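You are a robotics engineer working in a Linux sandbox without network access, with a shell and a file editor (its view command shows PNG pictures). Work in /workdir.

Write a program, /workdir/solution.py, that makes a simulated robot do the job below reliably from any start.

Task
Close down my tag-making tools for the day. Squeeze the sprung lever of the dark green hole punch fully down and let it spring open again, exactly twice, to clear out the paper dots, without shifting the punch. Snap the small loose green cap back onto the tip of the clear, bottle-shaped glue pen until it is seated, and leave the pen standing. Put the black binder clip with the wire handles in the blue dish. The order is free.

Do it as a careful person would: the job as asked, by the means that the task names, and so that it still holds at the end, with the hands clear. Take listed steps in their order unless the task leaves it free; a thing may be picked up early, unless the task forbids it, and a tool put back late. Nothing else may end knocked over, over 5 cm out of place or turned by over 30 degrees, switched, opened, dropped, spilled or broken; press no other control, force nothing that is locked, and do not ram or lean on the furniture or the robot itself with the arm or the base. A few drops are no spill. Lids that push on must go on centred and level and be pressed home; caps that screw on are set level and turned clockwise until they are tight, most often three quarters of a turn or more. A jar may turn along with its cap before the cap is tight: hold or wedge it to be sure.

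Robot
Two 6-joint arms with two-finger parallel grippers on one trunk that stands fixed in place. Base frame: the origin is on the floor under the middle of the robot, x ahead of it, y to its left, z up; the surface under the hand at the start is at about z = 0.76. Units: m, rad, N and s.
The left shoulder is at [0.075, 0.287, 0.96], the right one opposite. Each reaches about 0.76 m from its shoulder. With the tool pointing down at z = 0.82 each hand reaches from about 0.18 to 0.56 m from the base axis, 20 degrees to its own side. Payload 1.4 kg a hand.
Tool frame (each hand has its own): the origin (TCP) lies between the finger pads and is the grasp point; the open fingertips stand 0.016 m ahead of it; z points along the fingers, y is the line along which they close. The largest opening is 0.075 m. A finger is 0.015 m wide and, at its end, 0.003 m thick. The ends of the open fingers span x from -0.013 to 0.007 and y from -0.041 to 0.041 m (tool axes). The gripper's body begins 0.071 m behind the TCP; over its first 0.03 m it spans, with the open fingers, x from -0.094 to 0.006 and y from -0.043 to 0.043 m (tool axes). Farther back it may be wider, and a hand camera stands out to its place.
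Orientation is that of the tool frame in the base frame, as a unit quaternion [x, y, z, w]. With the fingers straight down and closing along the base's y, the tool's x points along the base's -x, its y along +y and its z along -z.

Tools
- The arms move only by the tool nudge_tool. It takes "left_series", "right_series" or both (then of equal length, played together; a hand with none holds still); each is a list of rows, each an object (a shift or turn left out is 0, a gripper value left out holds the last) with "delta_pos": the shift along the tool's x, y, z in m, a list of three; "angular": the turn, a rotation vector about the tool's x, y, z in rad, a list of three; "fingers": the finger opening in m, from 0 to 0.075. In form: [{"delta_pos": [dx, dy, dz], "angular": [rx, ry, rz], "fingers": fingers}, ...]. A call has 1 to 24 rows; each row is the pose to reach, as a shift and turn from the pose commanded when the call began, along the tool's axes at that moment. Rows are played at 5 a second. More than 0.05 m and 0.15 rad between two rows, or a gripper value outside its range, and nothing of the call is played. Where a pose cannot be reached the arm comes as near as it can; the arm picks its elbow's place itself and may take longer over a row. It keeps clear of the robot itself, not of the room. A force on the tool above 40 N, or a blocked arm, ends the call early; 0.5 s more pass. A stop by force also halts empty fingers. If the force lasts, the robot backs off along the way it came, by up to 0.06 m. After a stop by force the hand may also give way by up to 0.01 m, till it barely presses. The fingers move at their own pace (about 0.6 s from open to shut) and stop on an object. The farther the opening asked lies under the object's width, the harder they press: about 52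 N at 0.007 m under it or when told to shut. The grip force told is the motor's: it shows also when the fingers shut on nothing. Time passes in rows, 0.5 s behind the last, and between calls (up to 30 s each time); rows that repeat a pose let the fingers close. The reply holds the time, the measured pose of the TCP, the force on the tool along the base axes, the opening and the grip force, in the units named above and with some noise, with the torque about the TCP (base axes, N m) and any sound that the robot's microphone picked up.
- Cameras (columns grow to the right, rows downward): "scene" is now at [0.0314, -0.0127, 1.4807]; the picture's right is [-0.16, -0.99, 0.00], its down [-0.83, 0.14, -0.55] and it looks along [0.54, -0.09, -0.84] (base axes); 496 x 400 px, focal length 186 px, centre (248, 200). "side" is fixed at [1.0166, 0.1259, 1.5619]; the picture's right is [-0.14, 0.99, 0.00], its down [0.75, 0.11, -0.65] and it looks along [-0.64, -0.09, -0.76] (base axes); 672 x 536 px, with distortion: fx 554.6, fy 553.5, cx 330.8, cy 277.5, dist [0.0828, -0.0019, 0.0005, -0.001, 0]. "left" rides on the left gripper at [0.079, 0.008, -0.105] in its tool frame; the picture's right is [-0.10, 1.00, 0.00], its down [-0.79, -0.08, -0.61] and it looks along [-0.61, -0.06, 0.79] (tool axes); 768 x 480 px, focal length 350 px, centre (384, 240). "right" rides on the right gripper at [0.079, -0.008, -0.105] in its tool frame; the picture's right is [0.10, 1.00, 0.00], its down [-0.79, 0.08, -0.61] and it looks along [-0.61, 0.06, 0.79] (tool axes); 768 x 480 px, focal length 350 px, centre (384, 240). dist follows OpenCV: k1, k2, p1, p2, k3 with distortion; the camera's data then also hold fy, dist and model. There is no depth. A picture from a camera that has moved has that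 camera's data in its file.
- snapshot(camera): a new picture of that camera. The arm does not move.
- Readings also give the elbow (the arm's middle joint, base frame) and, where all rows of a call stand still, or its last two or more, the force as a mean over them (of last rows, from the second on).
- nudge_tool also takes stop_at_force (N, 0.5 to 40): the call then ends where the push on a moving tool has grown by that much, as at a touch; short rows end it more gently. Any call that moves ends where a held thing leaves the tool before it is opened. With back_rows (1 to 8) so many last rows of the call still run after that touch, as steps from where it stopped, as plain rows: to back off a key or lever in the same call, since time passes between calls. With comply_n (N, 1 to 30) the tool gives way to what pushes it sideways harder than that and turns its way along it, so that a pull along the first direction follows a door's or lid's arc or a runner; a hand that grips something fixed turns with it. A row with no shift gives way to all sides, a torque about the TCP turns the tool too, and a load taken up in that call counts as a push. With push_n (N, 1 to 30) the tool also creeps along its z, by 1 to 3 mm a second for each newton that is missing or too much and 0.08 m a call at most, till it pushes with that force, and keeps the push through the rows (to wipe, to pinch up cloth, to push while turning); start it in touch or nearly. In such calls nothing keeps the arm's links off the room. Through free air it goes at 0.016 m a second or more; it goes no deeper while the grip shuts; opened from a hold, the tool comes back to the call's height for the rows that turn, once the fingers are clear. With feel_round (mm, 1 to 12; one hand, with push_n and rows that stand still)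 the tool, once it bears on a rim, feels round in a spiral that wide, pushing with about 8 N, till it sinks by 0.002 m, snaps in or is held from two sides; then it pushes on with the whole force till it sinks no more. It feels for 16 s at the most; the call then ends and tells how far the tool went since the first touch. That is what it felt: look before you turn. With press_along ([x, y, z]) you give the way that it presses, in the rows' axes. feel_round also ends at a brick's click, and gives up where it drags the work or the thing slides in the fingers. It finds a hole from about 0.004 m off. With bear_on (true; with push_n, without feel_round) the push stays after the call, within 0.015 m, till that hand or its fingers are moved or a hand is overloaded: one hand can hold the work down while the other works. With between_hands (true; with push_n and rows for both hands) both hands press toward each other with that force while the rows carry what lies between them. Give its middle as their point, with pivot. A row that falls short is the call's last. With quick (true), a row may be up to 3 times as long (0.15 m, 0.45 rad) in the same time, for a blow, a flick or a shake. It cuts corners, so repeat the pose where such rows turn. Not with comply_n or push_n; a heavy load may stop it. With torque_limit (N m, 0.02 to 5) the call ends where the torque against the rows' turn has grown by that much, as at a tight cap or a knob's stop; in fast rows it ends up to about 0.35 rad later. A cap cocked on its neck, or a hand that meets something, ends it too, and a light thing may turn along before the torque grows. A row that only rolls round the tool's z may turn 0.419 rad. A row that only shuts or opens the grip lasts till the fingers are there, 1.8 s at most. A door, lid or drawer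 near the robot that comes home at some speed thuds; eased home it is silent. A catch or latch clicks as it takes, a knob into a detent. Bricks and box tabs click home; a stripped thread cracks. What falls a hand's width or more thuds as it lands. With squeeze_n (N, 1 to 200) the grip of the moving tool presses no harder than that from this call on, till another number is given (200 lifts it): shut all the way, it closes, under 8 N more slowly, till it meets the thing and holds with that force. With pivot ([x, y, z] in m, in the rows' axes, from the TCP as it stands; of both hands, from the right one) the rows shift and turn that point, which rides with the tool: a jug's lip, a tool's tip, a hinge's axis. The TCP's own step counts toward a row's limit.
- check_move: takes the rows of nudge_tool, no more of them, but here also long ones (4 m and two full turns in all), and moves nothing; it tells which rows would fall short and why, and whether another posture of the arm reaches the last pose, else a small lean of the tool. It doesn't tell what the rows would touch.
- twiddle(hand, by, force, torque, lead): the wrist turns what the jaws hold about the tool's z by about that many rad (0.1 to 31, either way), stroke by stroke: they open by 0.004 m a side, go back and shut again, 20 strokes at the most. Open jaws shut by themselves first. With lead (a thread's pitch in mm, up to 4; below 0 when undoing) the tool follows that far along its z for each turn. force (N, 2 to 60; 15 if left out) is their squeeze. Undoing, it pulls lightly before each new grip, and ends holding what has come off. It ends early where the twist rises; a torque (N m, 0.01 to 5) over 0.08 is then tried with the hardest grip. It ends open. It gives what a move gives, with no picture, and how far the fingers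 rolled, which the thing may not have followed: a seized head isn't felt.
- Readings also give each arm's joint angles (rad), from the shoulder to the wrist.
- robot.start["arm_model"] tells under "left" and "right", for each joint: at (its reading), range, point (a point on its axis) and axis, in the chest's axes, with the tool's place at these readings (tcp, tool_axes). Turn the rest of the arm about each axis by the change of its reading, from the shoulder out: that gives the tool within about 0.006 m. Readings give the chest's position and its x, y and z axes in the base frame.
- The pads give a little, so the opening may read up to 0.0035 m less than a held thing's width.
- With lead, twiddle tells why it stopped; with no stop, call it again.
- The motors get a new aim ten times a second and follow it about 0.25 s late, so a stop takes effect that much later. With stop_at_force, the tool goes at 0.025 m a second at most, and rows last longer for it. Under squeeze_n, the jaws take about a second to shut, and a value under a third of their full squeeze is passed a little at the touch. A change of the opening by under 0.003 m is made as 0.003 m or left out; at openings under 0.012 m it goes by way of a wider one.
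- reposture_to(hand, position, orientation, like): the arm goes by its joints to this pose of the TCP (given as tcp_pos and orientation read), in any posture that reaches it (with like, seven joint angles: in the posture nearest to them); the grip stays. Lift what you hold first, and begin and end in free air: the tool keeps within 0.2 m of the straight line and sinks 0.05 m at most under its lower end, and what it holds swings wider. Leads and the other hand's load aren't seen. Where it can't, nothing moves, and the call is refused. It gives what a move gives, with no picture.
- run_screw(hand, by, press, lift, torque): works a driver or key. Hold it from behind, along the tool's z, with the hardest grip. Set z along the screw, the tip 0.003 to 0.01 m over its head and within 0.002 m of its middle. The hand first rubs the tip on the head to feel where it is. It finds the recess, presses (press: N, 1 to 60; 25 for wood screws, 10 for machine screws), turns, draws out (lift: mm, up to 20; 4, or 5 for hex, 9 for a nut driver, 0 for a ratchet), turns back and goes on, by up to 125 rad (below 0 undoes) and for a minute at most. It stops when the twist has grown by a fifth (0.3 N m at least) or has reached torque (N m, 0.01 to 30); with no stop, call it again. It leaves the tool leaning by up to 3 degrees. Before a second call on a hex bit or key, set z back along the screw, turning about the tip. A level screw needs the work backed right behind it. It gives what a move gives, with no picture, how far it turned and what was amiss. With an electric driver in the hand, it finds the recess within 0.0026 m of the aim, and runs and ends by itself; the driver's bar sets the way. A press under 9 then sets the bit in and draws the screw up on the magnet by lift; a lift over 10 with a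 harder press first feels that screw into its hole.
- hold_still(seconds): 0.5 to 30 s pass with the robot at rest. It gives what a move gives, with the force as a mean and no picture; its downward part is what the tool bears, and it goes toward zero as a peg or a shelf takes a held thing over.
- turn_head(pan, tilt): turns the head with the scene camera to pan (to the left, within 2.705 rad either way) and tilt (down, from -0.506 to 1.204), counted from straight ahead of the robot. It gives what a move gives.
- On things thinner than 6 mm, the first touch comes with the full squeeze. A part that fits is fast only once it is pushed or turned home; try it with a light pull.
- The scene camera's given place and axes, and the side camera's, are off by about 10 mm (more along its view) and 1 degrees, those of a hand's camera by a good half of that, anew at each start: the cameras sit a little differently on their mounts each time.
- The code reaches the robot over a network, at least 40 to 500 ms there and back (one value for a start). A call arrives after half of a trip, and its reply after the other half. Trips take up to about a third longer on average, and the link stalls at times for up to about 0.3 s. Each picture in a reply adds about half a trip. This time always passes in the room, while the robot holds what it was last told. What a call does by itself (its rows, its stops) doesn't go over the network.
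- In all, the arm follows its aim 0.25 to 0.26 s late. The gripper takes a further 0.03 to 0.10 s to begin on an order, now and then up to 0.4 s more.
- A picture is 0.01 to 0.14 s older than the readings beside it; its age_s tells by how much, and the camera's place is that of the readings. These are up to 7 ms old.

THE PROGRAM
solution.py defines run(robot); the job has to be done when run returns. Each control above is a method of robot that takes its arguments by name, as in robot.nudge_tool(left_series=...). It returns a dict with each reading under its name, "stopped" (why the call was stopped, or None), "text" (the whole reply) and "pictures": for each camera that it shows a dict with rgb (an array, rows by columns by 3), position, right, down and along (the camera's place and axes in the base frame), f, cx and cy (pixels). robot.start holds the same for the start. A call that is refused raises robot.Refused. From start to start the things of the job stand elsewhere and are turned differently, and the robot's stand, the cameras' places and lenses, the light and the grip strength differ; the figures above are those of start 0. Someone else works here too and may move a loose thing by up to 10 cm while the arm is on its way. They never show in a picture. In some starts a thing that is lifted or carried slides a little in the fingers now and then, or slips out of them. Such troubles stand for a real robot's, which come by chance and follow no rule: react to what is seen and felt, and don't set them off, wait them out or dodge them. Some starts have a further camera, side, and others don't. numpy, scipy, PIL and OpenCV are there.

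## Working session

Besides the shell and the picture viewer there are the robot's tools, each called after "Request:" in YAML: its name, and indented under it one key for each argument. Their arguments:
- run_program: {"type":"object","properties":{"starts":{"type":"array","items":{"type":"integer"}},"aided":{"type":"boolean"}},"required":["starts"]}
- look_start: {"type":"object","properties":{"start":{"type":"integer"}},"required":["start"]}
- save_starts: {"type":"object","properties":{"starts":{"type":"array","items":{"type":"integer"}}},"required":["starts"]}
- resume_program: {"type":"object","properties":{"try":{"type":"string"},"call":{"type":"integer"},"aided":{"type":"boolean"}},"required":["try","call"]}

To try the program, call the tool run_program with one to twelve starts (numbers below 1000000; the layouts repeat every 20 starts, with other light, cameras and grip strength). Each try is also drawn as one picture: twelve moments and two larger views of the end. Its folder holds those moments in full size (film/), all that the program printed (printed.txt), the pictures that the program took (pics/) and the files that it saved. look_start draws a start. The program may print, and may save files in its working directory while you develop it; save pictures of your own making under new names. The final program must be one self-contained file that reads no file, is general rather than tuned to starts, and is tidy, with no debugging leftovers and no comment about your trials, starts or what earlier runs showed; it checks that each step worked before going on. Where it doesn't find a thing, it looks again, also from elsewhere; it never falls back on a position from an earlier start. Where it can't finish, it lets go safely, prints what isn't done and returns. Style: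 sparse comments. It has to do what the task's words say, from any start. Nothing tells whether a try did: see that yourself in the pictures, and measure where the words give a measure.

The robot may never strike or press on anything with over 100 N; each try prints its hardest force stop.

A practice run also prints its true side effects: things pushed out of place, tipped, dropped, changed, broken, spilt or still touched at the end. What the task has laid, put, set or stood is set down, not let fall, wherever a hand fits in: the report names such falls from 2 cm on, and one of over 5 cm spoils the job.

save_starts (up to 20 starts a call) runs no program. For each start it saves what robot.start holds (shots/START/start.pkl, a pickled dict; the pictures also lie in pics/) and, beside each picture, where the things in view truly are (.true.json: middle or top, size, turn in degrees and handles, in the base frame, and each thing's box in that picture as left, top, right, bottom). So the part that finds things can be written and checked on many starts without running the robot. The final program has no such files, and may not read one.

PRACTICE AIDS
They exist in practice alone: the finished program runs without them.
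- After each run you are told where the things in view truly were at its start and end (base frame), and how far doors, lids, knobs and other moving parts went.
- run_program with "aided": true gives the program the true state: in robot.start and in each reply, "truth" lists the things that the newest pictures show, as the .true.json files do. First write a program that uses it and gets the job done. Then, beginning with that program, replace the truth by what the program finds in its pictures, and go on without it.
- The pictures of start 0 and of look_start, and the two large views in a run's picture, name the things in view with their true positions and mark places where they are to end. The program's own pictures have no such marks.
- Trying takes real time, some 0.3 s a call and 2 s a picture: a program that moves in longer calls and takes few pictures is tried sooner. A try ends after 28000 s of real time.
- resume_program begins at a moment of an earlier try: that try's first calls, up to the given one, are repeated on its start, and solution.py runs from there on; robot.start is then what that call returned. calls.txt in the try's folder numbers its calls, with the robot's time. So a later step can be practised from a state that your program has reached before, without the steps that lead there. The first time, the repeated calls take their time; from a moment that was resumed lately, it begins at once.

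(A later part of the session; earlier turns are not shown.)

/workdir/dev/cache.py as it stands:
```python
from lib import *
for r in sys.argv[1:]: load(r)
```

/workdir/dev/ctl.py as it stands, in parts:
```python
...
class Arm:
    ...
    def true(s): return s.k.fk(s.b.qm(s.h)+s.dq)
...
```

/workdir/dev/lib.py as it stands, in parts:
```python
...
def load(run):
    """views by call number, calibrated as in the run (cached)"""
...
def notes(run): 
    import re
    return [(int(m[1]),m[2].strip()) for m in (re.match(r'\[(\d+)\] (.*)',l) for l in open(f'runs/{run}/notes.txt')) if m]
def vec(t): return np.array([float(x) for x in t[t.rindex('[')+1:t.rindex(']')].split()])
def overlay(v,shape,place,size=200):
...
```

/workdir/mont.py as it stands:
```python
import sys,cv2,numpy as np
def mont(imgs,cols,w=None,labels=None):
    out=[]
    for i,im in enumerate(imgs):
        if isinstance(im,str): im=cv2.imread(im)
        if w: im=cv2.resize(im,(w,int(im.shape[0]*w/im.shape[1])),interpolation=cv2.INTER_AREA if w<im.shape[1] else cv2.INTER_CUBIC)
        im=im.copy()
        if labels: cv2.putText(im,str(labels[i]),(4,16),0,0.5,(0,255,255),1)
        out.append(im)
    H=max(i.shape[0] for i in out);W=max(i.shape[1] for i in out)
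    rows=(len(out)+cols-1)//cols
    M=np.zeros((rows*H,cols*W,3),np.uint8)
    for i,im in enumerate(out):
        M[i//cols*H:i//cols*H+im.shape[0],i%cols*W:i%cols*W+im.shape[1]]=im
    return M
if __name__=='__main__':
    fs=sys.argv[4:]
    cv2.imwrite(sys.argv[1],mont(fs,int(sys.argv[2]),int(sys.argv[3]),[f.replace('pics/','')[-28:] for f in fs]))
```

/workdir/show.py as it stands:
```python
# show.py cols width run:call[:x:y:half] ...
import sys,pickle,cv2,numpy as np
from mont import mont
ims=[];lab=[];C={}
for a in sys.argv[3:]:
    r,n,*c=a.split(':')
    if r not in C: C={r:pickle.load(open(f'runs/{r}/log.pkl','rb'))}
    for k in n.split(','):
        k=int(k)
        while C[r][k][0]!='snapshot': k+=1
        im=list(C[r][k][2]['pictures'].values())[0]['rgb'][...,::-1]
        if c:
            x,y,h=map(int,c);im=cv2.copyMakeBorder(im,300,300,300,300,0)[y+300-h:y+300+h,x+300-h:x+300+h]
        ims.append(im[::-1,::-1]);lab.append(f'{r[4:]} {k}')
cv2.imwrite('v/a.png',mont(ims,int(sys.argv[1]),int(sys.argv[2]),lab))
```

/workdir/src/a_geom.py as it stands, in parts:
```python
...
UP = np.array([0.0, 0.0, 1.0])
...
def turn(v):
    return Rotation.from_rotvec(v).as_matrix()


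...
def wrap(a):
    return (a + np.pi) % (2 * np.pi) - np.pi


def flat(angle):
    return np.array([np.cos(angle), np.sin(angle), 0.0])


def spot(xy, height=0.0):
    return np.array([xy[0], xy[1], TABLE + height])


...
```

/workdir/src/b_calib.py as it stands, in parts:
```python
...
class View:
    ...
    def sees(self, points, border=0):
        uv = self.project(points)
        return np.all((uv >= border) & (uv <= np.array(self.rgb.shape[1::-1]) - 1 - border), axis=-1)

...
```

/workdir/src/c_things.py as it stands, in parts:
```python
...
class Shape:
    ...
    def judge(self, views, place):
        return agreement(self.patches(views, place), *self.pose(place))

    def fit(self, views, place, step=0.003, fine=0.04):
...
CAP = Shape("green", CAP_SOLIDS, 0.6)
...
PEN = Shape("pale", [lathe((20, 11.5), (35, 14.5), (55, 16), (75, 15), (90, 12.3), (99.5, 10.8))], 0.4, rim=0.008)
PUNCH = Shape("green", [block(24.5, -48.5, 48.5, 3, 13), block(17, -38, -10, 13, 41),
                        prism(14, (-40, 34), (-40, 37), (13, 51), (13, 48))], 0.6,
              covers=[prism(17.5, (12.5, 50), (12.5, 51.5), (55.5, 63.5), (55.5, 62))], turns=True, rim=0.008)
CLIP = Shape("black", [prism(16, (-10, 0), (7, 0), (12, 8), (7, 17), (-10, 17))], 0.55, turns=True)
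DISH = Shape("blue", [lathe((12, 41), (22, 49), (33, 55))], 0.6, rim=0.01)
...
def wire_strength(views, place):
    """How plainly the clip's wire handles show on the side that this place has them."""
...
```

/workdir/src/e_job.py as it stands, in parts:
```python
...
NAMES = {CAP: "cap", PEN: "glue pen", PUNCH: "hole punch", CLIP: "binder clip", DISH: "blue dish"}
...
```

Request:
run_program:
  starts: [4,2,9,10,11,12]
  aided: true

```text
start 4: the program ran to its end; ended at 231 s after 161 calls; force stops 0; side effects: none; picture: runs/013_start4/film.png
truly, at the start (base frame, m): punch lever middle [0.333, -0.12, 0.81], turned to -0.0 degrees (shut 0.0, open 22.0); glue pen middle [0.413, -0.072, 0.817], turned -169.0 degrees; binder clip middle [0.589, 0.025, 0.768], turned -161.0 degrees; blue sorting dish middle [0.642, 0.354, 0.776], turned 28.0 degrees; one-hole punch middle [0.322, -0.11, 0.78], turned -135.0 degrees; cap of the glue pen middle [0.481, 0.057, 0.769], turned -135.0 degrees; staple magazine middle [0.444, -0.302, 0.774], turned to -0.0 degrees (shut 0.0, open 4.0); stapler arm middle [0.461, -0.288, 0.774], turned to -0.0 degrees (shut 0.0, open 7.0); rose-gold stapler middle [0.437, -0.311, 0.774], turned -32.0 degrees; brown kraft card middle [0.475, -0.318, 0.76], turned -101.0 degrees; cream hang card with a checked header middle [0.582, -0.164, 0.762], turned -130.0 degrees; aged tan card middle [0.547, -0.285, 0.761], turned -180.0 degrees; plain white card middle [0.608, -0.173, 0.76], turned -142.0 degrees; strip of tape backing middle [0.555, -0.31, 0.762], its own corners [[0.557, -0.296, 0.763], [0.546, -0.321, 0.762], [0.552, -0.326, 0.762], [0.564, -0.298, 0.763]], 100% lying open
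truly, at the end (base frame, m): punch lever middle [0.334, -0.119, 0.81], turned to -0.0 degrees (shut 0.0, open 22.0); glue pen middle [0.413, -0.073, 0.817], turned -168.0 degrees; binder clip middle [0.648, 0.353, 0.772], turned -85.0 degrees; blue sorting dish middle [0.642, 0.354, 0.776], turned 28.0 degrees; strip of white gauze middle [0.223, -0.407, 0.761], its own corners [[0.257, -0.341, 0.761], [0.16, -0.45, 0.76], [0.187, -0.473, 0.76], [0.283, -0.363, 0.762]], 96% lying open; art brush middle [0.35, -0.541, 0.765], turned -45.0 degrees; pale yellow card middle [0.456, -0.424, 0.76], turned -141.0 degrees; rose-gold stapler middle [0.437, -0.311, 0.774], turned -32.0 degrees; cut-out tea card middle [0.488, -0.484, 0.764], turned -149.0 degrees; staple magazine middle [0.444, -0.302, 0.774], turned to -0.0 degrees (shut 0.0, open 4.0); open white scrap box middle [0.513, -0.495, 0.782], turned -139.0 degrees; stapler arm middle [0.461, -0.288, 0.774], turned to -0.0 degrees (shut 0.0, open 7.0); narrow dust flap of the white box middle [0.553, -0.444, 0.81], turned to -0.0 degrees (shut 155.0, open 0.0); brown kraft card middle [0.475, -0.318, 0.76], turned -101.0 degrees; cut-out ticket card middle [0.525, -0.524, 0.764], turned -123.0 degrees; strip of peeled liner middle [0.546, -0.426, 0.764], turned -152.0 degrees
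truly, parts that move: punch lever turns from 0 (shut) to 22 (open) degrees: -0 at the start, -0 to 22 on the way, -0 at the end; staple magazine turns from 0 (shut) to 4 (open) degrees: -0 at the start, -0 to -0 on the way, -0 at the end; stapler arm turns from 0 (shut) to 7 (open) degrees: -0 at the start, -0 to -0 on the way, -0 at the end; narrow dust flap of the white box turns from 155 (shut) to 0 (open) degrees: -0 at the start, -0 to -0 on the way, -0 at the end; blue side tab of the game carton turns from -5 (shut) to 150 (open) degrees: -0 at the start, -0 to -0 on the way, -0 at the end; barcode flap of the game carton turns from -5 (shut) to 150 (open) degrees: -0 at the start, -0 to -0 on the way, -0 at the end

start 2: the program ran to its end; ended at 286 s after 177 calls; force stops 0; side effects: none; picture: runs/013_start2/film.png
truly, at the start (base frame, m): punch lever middle [0.297, -0.156, 0.81], turned to -0.0 degrees (shut 0.0, open 22.0); glue pen middle [0.387, 0.057, 0.817], turned -159.0 degrees; binder clip middle [0.5, 0.138, 0.768], turned 18.0 degrees; blue sorting dish middle [0.615, 0.086, 0.776], turned 20.0 degrees; one-hole punch middle [0.286, -0.145, 0.78], turned -135.0 degrees; cap of the glue pen middle [0.445, 0.021, 0.769], turned -135.0 degrees; stapler arm middle [0.426, -0.324, 0.774], turned to -0.0 degrees (shut 0.0, open 7.0); staple magazine middle [0.408, -0.338, 0.774], turned to -0.0 degrees (shut 0.0, open 4.0); rose-gold stapler middle [0.402, -0.347, 0.774], turned -32.0 degrees; cream hang card with a checked header middle [0.547, -0.199, 0.762], turned -130.0 degrees; brown kraft card middle [0.439, -0.353, 0.76], turned -101.0 degrees; plain white card middle [0.573, -0.209, 0.76], turned -142.0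 degrees; aged tan card middle [0.512, -0.32, 0.761], turned -180.0 degrees; blue side tab of the game carton middle [0.626, -0.104, 0.772], turned to -0.0 degrees (shut -5.0, open 150.0); strip of tape backing middle [0.52, -0.346, 0.762], its own corners [[0.522, -0.331, 0.763], [0.51, -0.357, 0.762], [0.517, -0.361, 0.762], [0.528, -0.333, 0.763]], 100% lying open; windmill postage stamp middle [0.622, -0.23, 0.762], turned -131.0 degrees
truly, at the end (base frame, m): punch lever middle [0.298, -0.155, 0.81], turned to -0.0 degrees (shut 0.0, open 22.0); glue pen middle [0.387, 0.057, 0.817], turned -159.0 degrees; binder clip middle [0.609, 0.09, 0.772], turned 68.0 degrees; blue sorting dish middle [0.615, 0.087, 0.776], turned 20.0 degrees; strip of white gauze middle [0.187, -0.442, 0.761], its own corners [[0.221, -0.377, 0.761], [0.124, -0.485, 0.76], [0.152, -0.509, 0.76], [0.248, -0.398, 0.762]], 96% lying open; art brush middle [0.315, -0.576, 0.765], turned -45.0 degrees; pale yellow card middle [0.421, -0.46, 0.76], turned -141.0 degrees; rose-gold stapler middle [0.402, -0.347, 0.774], turned -32.0 degrees; staple magazine middle [0.408, -0.338, 0.774], turned to -0.0 degrees (shut 0.0, open 4.0); cut-out tea card middle [0.452, -0.519, 0.764], turned -149.0 degrees; stapler arm middle [0.426, -0.324, 0.774], turned to -0.0 degrees (shut 0.0, open 7.0); open white scrap box middle [0.477, -0.53, 0.782], turned -139.0 degrees; brown kraft card middle [0.439, -0.353, 0.76], turned -101.0 degrees; narrow dust flap of the white box middle [0.518, -0.48, 0.81], turned to -0.0 degrees (shut 155.0, open 0.0); cut-out ticket card middle [0.49, -0.56, 0.764], turned -123.0 degrees; strip of peeled liner middle [0.51, -0.461, 0.764], turned -152.0 degrees
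truly, parts that move: punch lever turns from 0 (shut) to 22 (open) degrees: -0 at the start, -0 to 22 on the way, -0 at the end; stapler arm turns from 0 (shut) to 7 (open) degrees: -0 at the start, -0 to -0 on the way, -0 at the end; staple magazine turns from 0 (shut) to 4 (open) degrees: -0 at the start, -0 to -0 on the way, -0 at the end; blue side tab of the game carton turns from -5 (shut) to 150 (open) degrees: -0 at the start, -0 to -0 on the way, -0 at the end; narrow dust flap of the white box turns from 155 (shut) to 0 (open) degrees: -0 at the start, -0 to -0 on the way, -0 at the end; barcode flap of the game carton turns from -5 (shut) to 150 (open) degrees: -0 at the start, -0 to -0 on the way, -0 at the end

start 9: the program ran to its end; ended at 246 s after 155 calls; force stops 0; side effects: none; picture: runs/013_start9/film.png
truly, at the start (base frame, m): punch lever middle [0.333, -0.191, 0.81], turned to -0.0 degrees (shut 0.0, open 22.0); glue pen middle [0.351, 0.012, 0.817], turned -33.0 degrees; binder clip middle [0.591, 0.062, 0.768], turned 40.0 degrees; blue sorting dish middle [0.639, 0.205, 0.776], turned 36.0 degrees; rose-gold stapler middle [0.437, -0.382, 0.774], turned -32.0 degrees; staple magazine middle [0.444, -0.373, 0.774], turned to -0.0 degrees (shut 0.0, open 4.0); art brush middle [0.35, -0.612, 0.765], turned -45.0 degrees; pale yellow card middle [0.456, -0.495, 0.76], turned -141.0 degrees; stapler arm middle [0.461, -0.359, 0.774], turned to -0.0 degrees (shut 0.0, open 7.0); brown kraft card middle [0.475, -0.388, 0.76], turned -101.0 degrees; cap of the glue pen middle [0.481, -0.014, 0.769], turned -135.0 degrees; cut-out tea card middle [0.488, -0.555, 0.764], turned -149.0 degrees; narrow dust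 flap of the white box middle [0.553, -0.515, 0.81], turned to -0.0 degrees (shut 155.0, open 0.0); open white scrap box middle [0.513, -0.565, 0.782], turned -139.0 degrees; one-hole punch middle [0.322, -0.18, 0.78], turned -135.0 degrees; piece of inked corrugated board middle [0.55, -0.486, 0.762], turned -135.0 degrees
truly, at the end (base frame, m): punch lever middle [0.333, -0.191, 0.81], turned to -0.0 degrees (shut 0.0, open 22.0); glue pen middle [0.35, 0.011, 0.817], turned -33.0 degrees; binder clip middle [0.633, 0.208, 0.772], turned 81.0 degrees; blue sorting dish middle [0.639, 0.205, 0.776], turned 36.0 degrees; strip of white gauze middle [0.223, -0.477, 0.761], its own corners [[0.257, -0.412, 0.761], [0.16, -0.521, 0.76], [0.187, -0.544, 0.76], [0.283, -0.434, 0.762]], 96% lying open; art brush middle [0.35, -0.612, 0.765], turned -45.0 degrees; rose-gold stapler middle [0.437, -0.382, 0.774], turned -32.0 degrees; pale yellow card middle [0.456, -0.495, 0.76], turned -141.0 degrees; staple magazine middle [0.444, -0.373, 0.774], turned to -0.0 degrees (shut 0.0, open 4.0); stapler arm middle [0.461, -0.359, 0.774], turned to -0.0 degrees (shut 0.0, open 7.0); brown kraft card middle [0.475, -0.388, 0.76], turned -101.0 degrees; cut-out tea card middle [0.488, -0.555, 0.764], turned -149.0 degrees; open white scrap box middle [0.513, -0.565, 0.782], turned -139.0 degrees; narrow dust flap of the white box middle [0.553, -0.515, 0.81], turned to -0.0 degrees (shut 155.0, open 0.0); piece of inked corrugated board middle [0.55, -0.486, 0.762], turned -135.0 degrees; strip of peeled liner middle [0.546, -0.496, 0.764], turned -152.0 degrees
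truly, parts that move: punch lever turns from 0 (shut) to 22 (open) degrees: -0 at the start, -0 to 22 on the way, -0 at the end; staple magazine turns from 0 (shut) to 4 (open) degrees: -0 at the start, -0 to -0 on the way, -0 at the end; stapler arm turns from 0 (shut) to 7 (open) degrees: -0 at the start, -0 to -0 on the way, -0 at the end; narrow dust flap of the white box turns from 155 (shut) to 0 (open) degrees: -0 at the start, -0 to -0 on the way, -0 at the end; barcode flap of the game carton turns from -5 (shut) to 150 (open) degrees: -0 at the start, -0 to -0 on the way, -0 at the end; blue side tab of the game carton turns from -5 (shut) to 150 (open) degrees: -0 at the start, -0 to -0 on the way, -0 at the end

start 10: the program ran to its end; ended at 212 s after 155 calls; force stops 0; side effects: none; picture: runs/013_start10/film.png
truly, at the start (base frame, m): punch lever middle [0.333, -0.191, 0.81], turned to -0.0 degrees (shut 0.0, open 22.0); glue pen middle [0.525, 0.03, 0.817], turned -136.0 degrees; binder clip middle [0.573, 0.057, 0.768], turned 51.0 degrees; blue sorting dish middle [0.595, 0.177, 0.776], turned -57.0 degrees; rose-gold stapler middle [0.437, -0.382, 0.774], turned -32.0 degrees; staple magazine middle [0.444, -0.373, 0.774], turned to -0.0 degrees (shut 0.0, open 4.0); pale yellow card middle [0.456, -0.495, 0.76], turned -141.0 degrees; art brush middle [0.35, -0.612, 0.765], turned -45.0 degrees; stapler arm middle [0.461, -0.359, 0.774], turned to -0.0 degrees (shut 0.0, open 7.0); brown kraft card middle [0.475, -0.388, 0.76], turned -101.0 degrees; cap of the glue pen middle [0.481, -0.014, 0.769], turned -135.0 degrees; cut-out tea card middle [0.488, -0.555, 0.764], turned -149.0 degrees; narrow dust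 flap of the white box middle [0.553, -0.515, 0.81], turned to -0.0 degrees (shut 155.0, open 0.0); one-hole punch middle [0.322, -0.18, 0.78], turned -135.0 degrees; open white scrap box middle [0.513, -0.565, 0.782], turned -139.0 degrees; piece of inked corrugated board middle [0.55, -0.486, 0.762], turned -135.0 degrees
truly, at the end (base frame, m): punch lever middle [0.333, -0.191, 0.81], turned to -0.0 degrees (shut 0.0, open 22.0); glue pen middle [0.525, 0.029, 0.817], turned -135.0 degrees; binder clip middle [0.573, 0.057, 0.768], turned 51.0 degrees; blue sorting dish middle [0.595, 0.177, 0.776], turned -57.0 degrees; strip of white gauze middle [0.223, -0.477, 0.761], its own corners [[0.257, -0.412, 0.761], [0.16, -0.521, 0.76], [0.187, -0.544, 0.76], [0.283, -0.434, 0.762]], 96% lying open; rose-gold stapler middle [0.437, -0.382, 0.774], turned -32.0 degrees; art brush middle [0.35, -0.612, 0.765], turned -45.0 degrees; staple magazine middle [0.444, -0.373, 0.774], turned to -0.0 degrees (shut 0.0, open 4.0); pale yellow card middle [0.456, -0.495, 0.76], turned -141.0 degrees; stapler arm middle [0.461, -0.359, 0.774], turned to -0.0 degrees (shut 0.0, open 7.0); brown kraft card middle [0.475, -0.388, 0.76], turned -101.0 degrees; cut-out tea card middle [0.488, -0.555, 0.764], turned -149.0 degrees; open white scrap box middle [0.513, -0.565, 0.782], turned -139.0 degrees; narrow dust flap of the white box middle [0.553, -0.515, 0.81], turned to -0.0 degrees (shut 155.0, open 0.0); piece of inked corrugated board middle [0.55, -0.486, 0.762], turned -135.0 degrees; cut-out ticket card middle [0.525, -0.595, 0.764], turned -123.0 degrees
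truly, parts that move: punch lever turns from 0 (shut) to 22 (open) degrees: -0 at the start, -0 to 22 on the way, -0 at the end; staple magazine turns from 0 (shut) to 4 (open) degrees: -0 at the start, -0 to -0 on the way, -0 at the end; stapler arm turns from 0 (shut) to 7 (open) degrees: -0 at the start, -0 to -0 on the way, -0 at the end; narrow dust flap of the white box turns from 155 (shut) to 0 (open) degrees: -0 at the start, -0 to -0 on the way, -0 at the end; barcode flap of the game carton turns from -5 (shut) to 150 (open) degrees: -0 at the start, -0 to -0 on the way, -0 at the end; blue side tab of the game carton turns from -5 (shut) to 150 (open) degrees: -0 at the start, -0 to -0 on the way, -0 at the end
the clip is out of reach

start 11: the program ran to its end; ended at 236 s after 160 calls; force stops 0; side effects: none; picture: runs/013_start11/film.png
truly, at the start (base frame, m): punch lever middle [0.333, -0.191, 0.81], turned to -0.0 degrees (shut 0.0, open 22.0); glue pen middle [0.484, -0.078, 0.817], turned -177.0 degrees; binder clip middle [0.452, 0.066, 0.768], turned -134.0 degrees; blue sorting dish middle [0.532, 0.134, 0.776], turned 154.0 degrees; one-hole punch middle [0.322, -0.18, 0.78], turned -135.0 degrees; cap of the glue pen middle [0.481, -0.014, 0.769], turned -135.0 degrees; stapler arm middle [0.461, -0.359, 0.774], turned to -0.0 degrees (shut 0.0, open 7.0); staple magazine middle [0.444, -0.373, 0.774], turned to -0.0 degrees (shut 0.0, open 4.0); rose-gold stapler middle [0.437, -0.382, 0.774], turned -32.0 degrees; cream hang card with a checked header middle [0.582, -0.235, 0.762], turned -130.0 degrees; brown kraft card middle [0.475, -0.388, 0.76], turned -101.0 degrees; plain white card middle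 [0.608, -0.244, 0.76], turned -142.0 degrees; aged tan card middle [0.547, -0.356, 0.761], turned -180.0 degrees; strip of white gauze middle [0.223, -0.477, 0.761], its own corners [[0.257, -0.412, 0.761], [0.16, -0.521, 0.76], [0.187, -0.544, 0.76], [0.283, -0.434, 0.762]], 96% lying open; blue side tab of the game carton middle [0.662, -0.139, 0.772], turned to -0.0 degrees (shut -5.0, open 150.0); strip of tape backing middle [0.555, -0.381, 0.762], its own corners [[0.557, -0.366, 0.763], [0.546, -0.392, 0.762], [0.552, -0.396, 0.762], [0.564, -0.368, 0.763]], 100% lying open
truly, at the end (base frame, m): punch lever middle [0.333, -0.191, 0.81], turned to -0.0 degrees (shut 0.0, open 22.0); glue pen middle [0.483, -0.079, 0.817], turned -176.0 degrees; binder clip middle [0.537, 0.13, 0.772], turned -108.0 degrees; blue sorting dish middle [0.532, 0.134, 0.776], turned 154.0 degrees; strip of white gauze middle [0.223, -0.477, 0.761], its own corners [[0.257, -0.412, 0.761], [0.16, -0.521, 0.76], [0.187, -0.544, 0.76], [0.283, -0.434, 0.762]], 96% lying open; art brush middle [0.35, -0.612, 0.765], turned -45.0 degrees; rose-gold stapler middle [0.437, -0.382, 0.774], turned -32.0 degrees; staple magazine middle [0.444, -0.373, 0.774], turned to -0.0 degrees (shut 0.0, open 4.0); pale yellow card middle [0.456, -0.495, 0.76], turned -141.0 degrees; stapler arm middle [0.461, -0.359, 0.774], turned to -0.0 degrees (shut 0.0, open 7.0); brown kraft card middle [0.475, -0.388, 0.76], turned -101.0 degrees; cut-out tea card middle [0.488, -0.555, 0.764], turned -149.0 degrees; open white scrap box middle [0.513, -0.565, 0.782], turned -139.0 degrees; narrow dust flap of the white box middle [0.553, -0.515, 0.81], turned to -0.0 degrees (shut 155.0, open 0.0); one-hole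 punch middle [0.322, -0.18, 0.78], turned -135.0 degrees; piece of inked corrugated board middle [0.55, -0.486, 0.762], turned -135.0 degrees
truly, parts that move: punch lever turns from 0 (shut) to 22 (open) degrees: -0 at the start, -0 to 22 on the way, -0 at the end; stapler arm turns from 0 (shut) to 7 (open) degrees: -0 at the start, -0 to -0 on the way, -0 at the end; staple magazine turns from 0 (shut) to 4 (open) degrees: -0 at the start, -0 to -0 on the way, -0 at the end; blue side tab of the game carton turns from -5 (shut) to 150 (open) degrees: -0 at the start, -0 to -0 on the way, -0 at the end; narrow dust flap of the white box turns from 155 (shut) to 0 (open) degrees: -0 at the start, -0 to -0 on the way, -0 at the end; barcode flap of the game carton turns from -5 (shut) to 150 (open) degrees: -0 at the start, -0 to -0 on the way, -0 at the end

start 12: the program ran to its end; ended at 223 s after 115 calls; force stops 0; side effects: none; picture: runs/013_start12/film.png
truly, at the start (base frame, m): punch lever middle [0.262, -0.191, 0.81], turned to -0.0 degrees (shut 0.0, open 22.0); glue pen middle [0.347, -0.17, 0.817], turned 0.0 degrees; binder clip middle [0.546, 0.045, 0.768], turned -134.0 degrees; blue sorting dish middle [0.537, 0.198, 0.776], turned -37.0 degrees; one-hole punch middle [0.251, -0.18, 0.78], turned -135.0 degrees; stapler arm middle [0.39, -0.359, 0.774], turned to -0.0 degrees (shut 0.0, open 7.0); staple magazine middle [0.373, -0.373, 0.774], turned to -0.0 degrees (shut 0.0, open 4.0); rose-gold stapler middle [0.366, -0.382, 0.774], turned -32.0 degrees; brown kraft card middle [0.404, -0.388, 0.76], turned -101.0 degrees; cream hang card with a checked header middle [0.511, -0.235, 0.762], turned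 -130.0 degrees; aged tan card middle [0.477, -0.356, 0.761], turned -180.0 degrees; plain white card middle [0.538, -0.244, 0.76], turned -142.0 degrees; cap of the glue pen middle [0.41, -0.014, 0.769], turned -135.0 degrees; strip of tape backing middle [0.485, -0.381, 0.762], its own corners [[0.486, -0.366, 0.763], [0.475, -0.392, 0.762], [0.482, -0.396, 0.762], [0.493, -0.368, 0.763]], 100% lying open; thin torn strip middle [0.525, -0.383, 0.76], its own corners [[0.53, -0.36, 0.76], [0.511, -0.402, 0.76], [0.514, -0.405, 0.76], [0.53, -0.384, 0.76]], 100% lying open; windmill postage stamp middle [0.587, -0.266, 0.762], turned -131.0 degrees
truly, at the end (base frame, m): punch lever middle [0.262, -0.191, 0.81], turned to -0.0 degrees (shut 0.0, open 22.0); glue pen middle [0.347, -0.172, 0.817], turned 0.0 degrees; binder clip middle [0.542, 0.198, 0.772], turned -101.0 degrees; blue sorting dish middle [0.537, 0.198, 0.776], turned -37.0 degrees; rose-gold stapler middle [0.366, -0.382, 0.774], turned -32.0 degrees; pale yellow card middle [0.385, -0.495, 0.76], turned -141.0 degrees; art brush middle [0.279, -0.612, 0.765], turned -45.0 degrees; staple magazine middle [0.373, -0.373, 0.774], turned to -0.0 degrees (shut 0.0, open 4.0); stapler arm middle [0.39, -0.359, 0.774], turned to -0.0 degrees (shut 0.0, open 7.0); brown kraft card middle [0.404, -0.388, 0.76], turned -101.0 degrees; cut-out tea card middle [0.417, -0.555, 0.764], turned -149.0 degrees; narrow dust flap of the white box middle [0.482, -0.515, 0.81], turned to -0.0 degrees (shut 155.0, open 0.0); open white scrap box middle [0.442, -0.565, 0.782], turned -139.0 degrees; piece of inked corrugated board middle [0.479, -0.486, 0.762], turned -135.0 degrees; strip of peeled liner middle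 [0.475, -0.497, 0.764], turned -152.0 degrees; cut-out ticket card middle [0.454, -0.595, 0.764], turned -123.0 degrees
truly, parts that move: punch lever turns from 0 (shut) to 22 (open) degrees: -0 at the start, -0 to -0 on the way, -0 at the end; stapler arm turns from 0 (shut) to 7 (open) degrees: -0 at the start, -0 to -0 on the way, -0 at the end; staple magazine turns from 0 (shut) to 4 (open) degrees: -0 at the start, -0 to -0 on the way, -0 at the end; narrow dust flap of the white box turns from 155 (shut) to 0 (open) degrees: -0 at the start, -0 to -0 on the way, -0 at the end; barcode flap of the game carton turns from -5 (shut) to 150 (open) degrees: -0 at the start, -0 to -0 on the way, -0 at the end; blue side tab of the game carton turns from -5 (shut) to 150 (open) degrees: -0 at the start, -0 to -0 on the way, -0 at the end
the right arm was stopped on its way
```

```bash
cd /workdir && python3 sumry.py 013
```

```text
013_start2 minlink 4|f:cap 0.82|f:pen 0.79|f:punch 0.86|f:clip 0.72|f:dish 0.92|plan cap 2.824|@51 held 0.99 [-0.2 2.8] 0.011|@58 held 0.97 [ 0.1 -0.4] 0.011|@58 axis 0.43 [-0.75 1. 0. ]|@58 off -1.1|@63 held 0.97 [-0.1 -0.1] 0.011|@63 axis 0.41 [-0.75 1. 0. ]|@63 off -0.2|@72 held 0.99 [-0. -0.6] 0.011|snap@9.0|@84 held 0.99 [-0. -0.6] 0.011|plan clip 0.16|@94 check binder clip 0.81 1.0 [ -0.7 2.7 -46.6]|@96 check binder clip 0.0 1.0 [0. 0. 0.]|f:clip 0.84|@103 MOVED the clip was moved|plan clip 0.65|@114 clip width 0.0308|plan drop 0.0|@121 clip width 0.0308|plan punch 0.8 R|thud@23.2/24.8|thud@22.4/24.1
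013_start4 minlink 3|f:cap 0.89|f:pen 0.73|f:punch 0.86|f:clip 0.77|f:dish 0.92|plan cap 1.085|@51 held 0.99 [-0.2 2.2] 0.0108|@58 held 0.97 [0.1 0.3] 0.0108|@58 axis 0.54 [-0.25 0.5 0. ]|@58 off 1.2|@64 held 0.97 [ 0.1 -0. ] 0.0105|@64 axis 0.57 [-0.25 0.5 0. ]|@64 off -0.2|@74 held 0.99 [ 0.1 -0.5] 0.0105|snap@9.0|@86 held 0.99 [ 0.1 -0.4] 0.0105|plan clip 0.35|@96 check binder clip 0.6 1.0 [ -0.5 0.7 -16.7]|@102 clip width 0.0308|plan drop 0.0|@109 clip width 0.0308|plan punch 1.3 R|thud@21.9/21.3|thud@23.9/25.2
013_start9 minlink 4|f:cap 0.88|f:pen 0.74|f:punch 0.87|f:clip 0.76|f:dish 0.94|plan cap 1.056 R|@50 held 0.98 [0.1 1.4] 0.0112|@56 held 0.97 [0. 0.1] 0.0109|@56 axis 0.48 [-0.25 -0.25 0. ]|@56 off 1.5|@59 held 0.97 [-0. -0.1] 0.0109|@59 axis 0.54 [-0.5 -0.5 0. ]|@59 off 0.2|@68 held 0.98 [ 0. -0.5] 0.0109|snap@9.0|@80 held 0.98 [-0. -0.4] 0.0109|plan clip 0.16|@91 check binder clip 0.82 1.0 [ -0.8 2.6 -83.3]|@95 clip width 0.0311|plan drop 0.0|@102 clip width 0.0308|plan punch 0.8 R|thud@22.9/24.4|thud@22.2/25.0
013_start10 minlink 4|f:cap 0.87|f:pen 0.78|f:punch 0.84|f:clip 0.73|f:dish 0.93|plan cap 2.189 R|@48 held 0.99 [0.2 0.1] 0.0108|@56 held 0.97 [-0.2 0.1] 0.0108|@56 axis 0.35 [-0.75 -1. 0. ]|@56 off 1.8|@62 held 0.96 [0. 0.1] 0.0108|@62 axis 0.35 [-1.25 -0.5 0. ]|@62 off 0.1|@73 held 0.97 [-0.1 -0.8] 0.0106|snap@10.5|@87 held 0.97 [-0.2 -0.6] 0.0106|@92 TROUBLE the clip is out of reach|plan punch 0.8 R|thud@22.5/24.5|thud@24.0/26.4
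013_start11 minlink 4|f:cap 0.89|f:pen 0.71|f:punch 0.86|f:clip 0.8|f:dish 0.93|plan cap 2.851|@52 held 0.98 [0.2 0.7] 0.0112|@59 held 0.98 [-0. 0.] 0.0109|@59 axis 0.52 [0.25 0.25 0. ]|@59 off -0.1|@68 held 0.99 [ 0.1 -0.3] 0.0109|snap@9.0|@80 held 0.99 [ 0.1 -0.3] 0.0109|plan clip 0.52|@95 clip width 0.0307|plan drop 0.0|@102 clip width 0.0307|plan punch 0.9 R|thud@23.0/25.0|thud@19.7/22.8
013_start12 minlink 4|f:cap 0.88|f:pen 0.79|f:punch 0.85|f:clip 0.76|f:dish 0.94|plan cap 0.953 R|@48 held 0.98 [ 0.6 -0.4] 0.0112|@55 held 0.96 [-0.2 0.7] 0.0112|@55 axis 0.44 [-0.75 -0.75 0. ]|@55 off -1.2|@58 held 0.96 [-0. -0.2] 0.0112|@58 axis 0.5 [-0.75 -0.75 0. ]|@58 off -1.1|@60 held 0.96 [ 0. -0.1] 0.0112|@60 axis 0.48 [-0.75 -0.5 0. ]|@60 off -0.4|@67 held 0.98 [ 0.1 -0.5] 0.0112|snap@7.5|@78 held 0.98 [-0. -0.5] 0.0112|plan clip 0.04|@93 clip width 0.0308|plan drop 0.0|@99 clip width 0.0308|plan punch 1.3 R|@114 REPLY ["right hand out of reach, approached as far as the arm can: row 6 (row 6: the arm would meet the robot's body; short by 0.003 m and 0.017 rad)"]|@114 TROUBLE the right arm was stopped on its way
```

```bash
cd /workdir/dev && export OMP_NUM_THREADS=1 OPENBLAS_NUM_THREADS=1; cat > t17.py <<'E'
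from lib import *
import re
np.set_printoptions(precision=1,suppress=True,linewidth=200,formatter={'float':lambda x:'%5.1f'%x})
for r in sorted(glob.glob(f'runs/{sys.argv[1]}_*')):
    r=r[5:];N=notes(r);L=pickle.load(open(f'runs/{r}/log.pkl','rb'))
    for i,t in N:
        if t.startswith('RIM'):
            v=[np.array([float(x) for x in a.split()]) for a in re.findall(r'\[(.*?)\]',t)]
            T={x['name']:np.array(x.get('centre',x.get('middle',[0,0,0]))) for x in L[i][2]['truth']}
            F=turn(UP*np.arctan2(v[2][1],v[2][0]));cap=T.get('cap of the glue pen');pen=T.get('glue pen')
            if len(v)==5: print(r[4:],i,'pick: view rim-place',F.T@(v[0]-spot(v[3]))*1e3,'kin',F.T@(v[1]-spot(v[3]))*1e3,'true z',cap[2] if cap is not None else None);continue
            if cap is None or pen is None: print(i,'none',cap,pen);continue
            print('   ',i,'view',F.T@(v[0]-spot(v[3]))*1e3,'kin',F.T@(v[1]-spot(v[3]))*1e3,'true',F.T@(cap-spot(pen,0.009))*1e3)
    print('   ',[t[6:t.index(']')+1].replace(' ','') for i,t in N if t.startswith('lower')][-3:])
print([x for x in L[-30][2].get('truth',[]) if 'cap' in x['name']] or [x for l in L for x in l[2].get('truth',[]) if 'cap of' in x['name']][-1])
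E
python3 t17.py 013
```

```text
start10 48 pick: view rim-place [ -0.2  -0.1   0.1] kin [ -0.1   0.1   0.1] true z 0.769
    56 view [ -0.3  -2.2 119.2] kin [ -0.4   0.1 118.1] true [ -1.1  -1.7 119.0]
    62 view [  0.3   0.3 119.7] kin [ -0.5   1.6 119.3] true [ -0.8   0.6 120.0]
    73 view [  1.2   0.4 102.2] kin [ -0.1   0.8 101.4] true [ -0.8   0.6 103.0]
    87 view [  0.8   2.1 100.4] kin [ -0.8   0.9  99.3] true [  0.3   2.2 101.0]
    ['[0.3-0.106.1]', '[-0.50.3104.4]', '[0.4-0.5102.1]']
start11 52 pick: view rim-place [ -0.1   0.4   0.4] kin [  0.0   0.4   0.7] true z 0.77
    59 view [  0.3   0.4 119.5] kin [  0.3  -0.0 120.2] true [  0.0   0.0 119.0]
    68 view [  0.8   0.6 102.2] kin [  0.9  -0.7 102.4] true [  0.8   0.6 102.0]
    80 view [  0.9   2.5 101.0] kin [  0.5   1.0 101.7] true [  0.1   1.4 101.0]
    ['[-1.10.1106.9]', '[-0.9-0.1105.]', '[0.1-1.3102.7]']
start12 48 pick: view rim-place [  0.4  -0.3   0.1] kin [  0.1   0.1  -0.5] true z 0.77
    55 view [ -0.4   0.7 121.2] kin [ -0.1   0.2 121.2] true [ -0.9   0.4 122.0]
    58 view [ -0.3   0.7 118.7] kin [ -0.4  -0.4 118.5] true [ -0.9   0.4 119.0]
    60 view [ -0.7   0.2 118.5] kin [ -0.7  -1.1 118.3] true [ -1.3  -0.5 119.0]
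    67 view [  0.2  -1.6 103.1] kin [  0.3  -2.2 103.2] true [ -0.4  -0.9 104.0]
    78 view [  1.7   0.5  99.5] kin [  1.8  -1.0  99.3] true [  0.9   1.8 101.0]
    ['[0.-0.1108.2]', '[-0.-0.2105.]', '[0.5-0.7103.7]']
start2 51 pick: view rim-place [ -1.1   0.2   1.9] kin [  0.0  -0.4   2.8] true z 0.769
    58 view [ -0.4   1.5 118.7] kin [ -0.2   0.3 118.5] true [  0.2   1.4 118.0]
    63 view [ -1.0   0.5 119.2] kin [ -0.6  -1.2 119.4] true [ -0.6   0.8 118.0]
    72 view [ -0.2  -0.1 102.2] kin [ -0.1  -1.4 102.3] true [  0.0   0.0 102.0]
    84 view [  0.6  -0.3 101.0] kin [  0.6  -1.0 101.2] true [  1.4  -0.2 101.0]
    ['[-0.-0.2108.]', '[1.2-1.1106.4]', '[-0.1-0.1102.9]']
start4 51 pick: view rim-place [ -0.6  -0.5   1.3] kin [ -0.0  -2.0   2.1] true z 0.77
    58 view [ -0.2  -1.1 119.5] kin [ -0.4  -0.4 119.0] true [  1.4  -1.4 118.0]
    64 view [  0.5   0.4 119.0] kin [  0.2   0.9 119.3] true [  1.4   0.0 118.0]
    74 view [  1.2   0.6 102.6] kin [  0.9   1.2 101.6] true [  1.4   0.0 102.0]
    86 view [ -0.0   1.3 101.5] kin [  0.1   0.5 101.2] true [  0.7   0.7 101.0]
    ['[-0.20.6105.5]', '[1.1-0.7105.9]', '[0.9-0.5102.1]']
start9 50 pick: view rim-place [  0.2  -0.0   0.8] kin [  0.1   0.1   1.2] true z 0.77
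    56 view [  0.2  -1.6 121.5] kin [  0.4  -0.0 121.5] true [  0.6  -2.2 121.0]
    59 view [ -0.7  -0.2 118.2] kin [ -0.6   1.2 118.1] true [ -0.7  -0.7 118.0]
    68 view [  0.6   0.3 101.7] kin [  0.8   1.1 101.4] true [  1.4  -0.1 102.0]
    80 view [  0.4   0.3 100.6] kin [  0.9   0.2 101.2] true [  1.4  -0.1 101.0]
    ['[0.70.5109.2]', '[-0.8-0.2104.1]', '[0.70.4101.9]']
[{'name': 'cap of the glue pen', 'centre': [0.35, 0.011, 0.87], 'size': [0.014, 0.014, 0.019], 'yaw': -120.0, 'tilt': 0, 'foot_top_z': [0.86, 0.879]}]
```

```bash
cd /workdir/dev && export OMP_NUM_THREADS=1 OPENBLAS_NUM_THREADS=1; cat > t18.py <<'E'
from lib import *
import json
TN={CAP:'cap of the glue pen',PEN:'glue pen',CLIP:'binder clip',DISH:'blue sorting dish',PUNCH:'one-hole punch'}
def truth(s):
    T={}
    for f in glob.glob(f'/workdir/shots/{s}/pics/*.true.json'):
        for t in json.load(open(f))['things']: T[t['name']]=t
    return T
if __name__=='__main__':
  for s in(2,4,9,10,11,12):
    N=notes(f'013_start{s}');T=truth(s)
    P={sh:vec([t for i,t in N if t.startswith('find '+NAMES[sh])][0]) for sh in TN}
    off=np.mean([P[k][:2]-T[TN[k]]['centre'][:2] for k in(CAP,PEN,DISH)],0)
    print(s,off*1e3,*[(NAMES[k],(turn(-UP*P[k][2])@np.r_[P[k][:2]-off-T[TN[k]]['centre'][:2],0]*1e3).round(1)[:2],round(np.degrees(wrap(P[k][2]-np.radians(T[TN[k]]['yaw']))))) for k in(CLIP,PUNCH)])
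  print(T['binder clip'])
  L=pickle.load(open('runs/013_start12/log.pkl','rb'));r=L[114][2];print(r['right_tcp_pos'],r['right_orientation'],r['right_joint angles'])
E
python3 t18.py; cd ..; python3 show.py 3 500 013_start10:8,10,14 
```

```text
2 [ 5.133 -2.4  ] ('binder clip', array([-14.8,  -0.3]), 92) ('hole punch', array([-0.9,  0.1]), 88)
4 [ 4.8   -0.967] ('binder clip', array([-16. ,   1.5]), 91) ('hole punch', array([0.7, 1.2]), 90)
9 [-10.4     3.933] ('binder clip', array([-13.5,   0. ]), 96) ('hole punch', array([ 4.3, -0.3]), 90)
10 [ -4.1 -14.2] ('binder clip', array([-277.6,   44.3]), 93) ('hole punch', array([-9.7, -2. ]), 87)
11 [18.367  2.767] ('binder clip', array([-15.2,  -0.4]), 90) ('hole punch', array([ 2.3, -0.8]), 90)
12 [-0.267 -0.533] ('binder clip', array([-16.4,   1.8]), 92) ('hole punch', array([2.8, 0.2]), 88)
{'name': 'binder clip', 'centre': [0.546, 0.045, 0.768], 'size': [0.032, 0.053, 0.017], 'yaw': -134.0, 'tilt': 0, 'foot_top_z': [0.76, 0.777], 'box': [361, 273, 393, 300]}
[0.1479, -0.2243, 0.9366] [-0.124, 0.987, 0.024, 0.096] [0.644, -0.661, 0.0, 2.423, 1.19, 1.625, 0.389]
```

View /workdir/v/a.png

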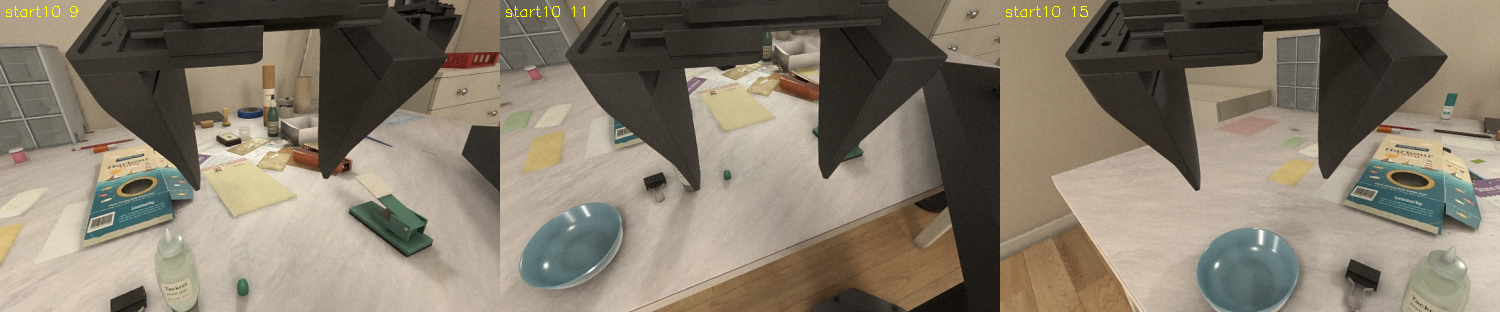

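```bash
cd /workdir/dev && export OMP_NUM_THREADS=1 OPENBLAS_NUM_THREADS=1; cat > t19.py <<'E'
from lib import *
V=load('013_start10');N=notes('013_start10');S=[V[i] for i in V.calls[:16]]
bad=vec([t for i,t in N if t.startswith('find binder')][0]);print(bad)
good=CLIP.fit(S,np.array([0.573-0.004+0.012,0.057-0.014-0.009,np.radians(141)]));print(good)
ims=[];lab=[]
for pl in(bad,good):
    print(CLIP.judge(S,pl),wire_strength(S,pl),wire_strength(S,pl+[0,0,np.pi]))
    vs=[v for v in S if v.sees(spot(pl),10)]
    for v in [vs[int(i)] for i in np.linspace(0,len(vs)-1,8)]:
        im,sc=overlay(v,CLIP,pl,170);ims.append(im);lab.append('%d %.2f %.2f'%(v.call,*sc))
cv2.imwrite('v/a.png',mont(ims,4,None,lab))
E
python3 t19.py
```

```text
[ 0.768 -0.156  2.514]
[0.581 0.033 2.469]
(np.float64(0.7310000949181799), np.float32(7.5442986)) -1.3111697 -6.039973
(np.float64(0.6739011096700476), np.float32(10.429583)) 7.736126 -1.8171932
```

View /workdir/v/a.png

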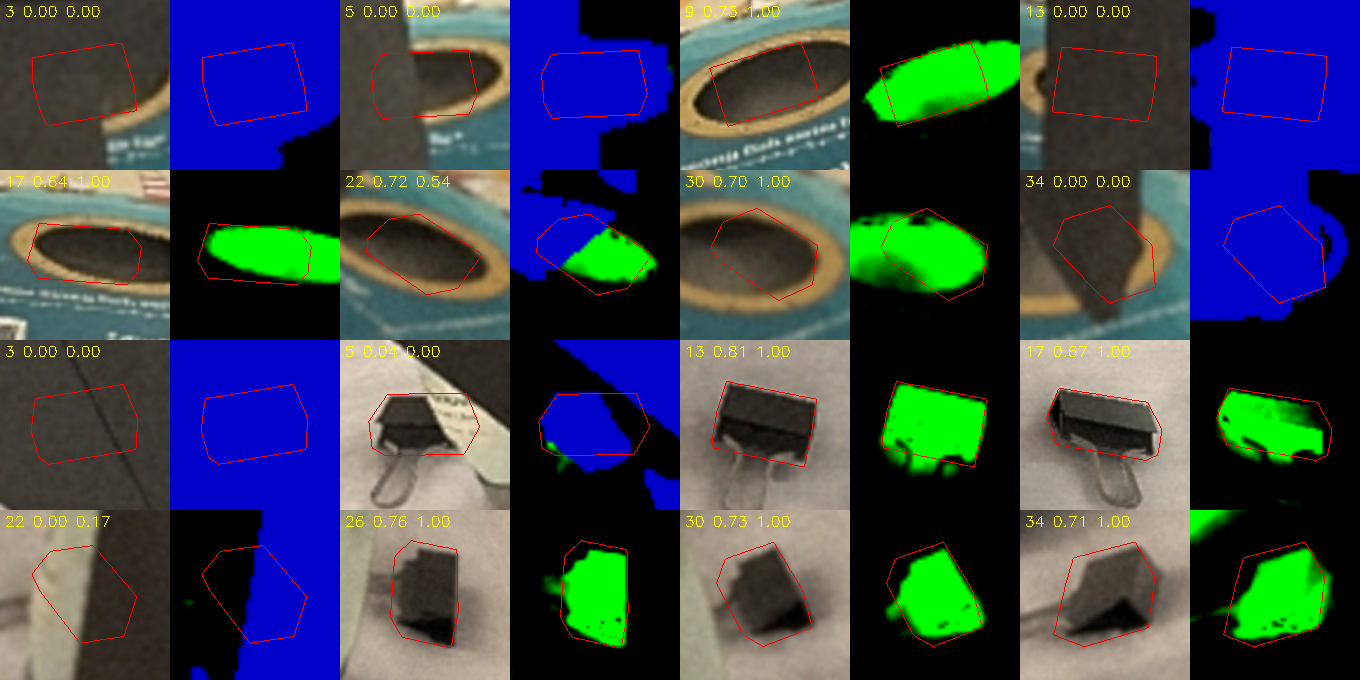

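```bash
cd /workdir/dev && export OMP_NUM_THREADS=1 OPENBLAS_NUM_THREADS=1; (python3 cache.py 013_start2 013_start4 013_start9 & python3 cache.py 013_start11 013_start12; wait); cat > t19.py <<'E'
from lib import *
ims=[];lab=[]
for r in ['009_start0']+[f'010_start{i}' for i in(1,3,5,7,8)]+[f'013_start{i}' for i in(2,4,9,11,12)]+['010_start6']:
    V=load(r);N=notes(r);S=[V[i] for i in V.calls[:16]]
    pl=CLIP.fit(S,vec([t for i,t in N if t.startswith('find binder')][0]))
    pl=CLIP.fit(S,max(pl,pl+np.r_[0.002*flat(pl[2])[:2],np.pi],key=lambda v:wire_strength(S,v)))
    ch=[i for i,t in N if t.startswith('check binder')]
    v=V[ch[1]] if CLIP.judge([V[ch[1]]],pl)[0]>0.3 else V[ch[0]]
    im,sc=overlay(v,CLIP,pl,230);ims.append(im);lab.append('%s %.2f'%(r[4:],sc[0]))
cv2.imwrite('v/a.png',mont(ims,3,None,lab))
E
python3 t19.py
```

```text
(no output)
```

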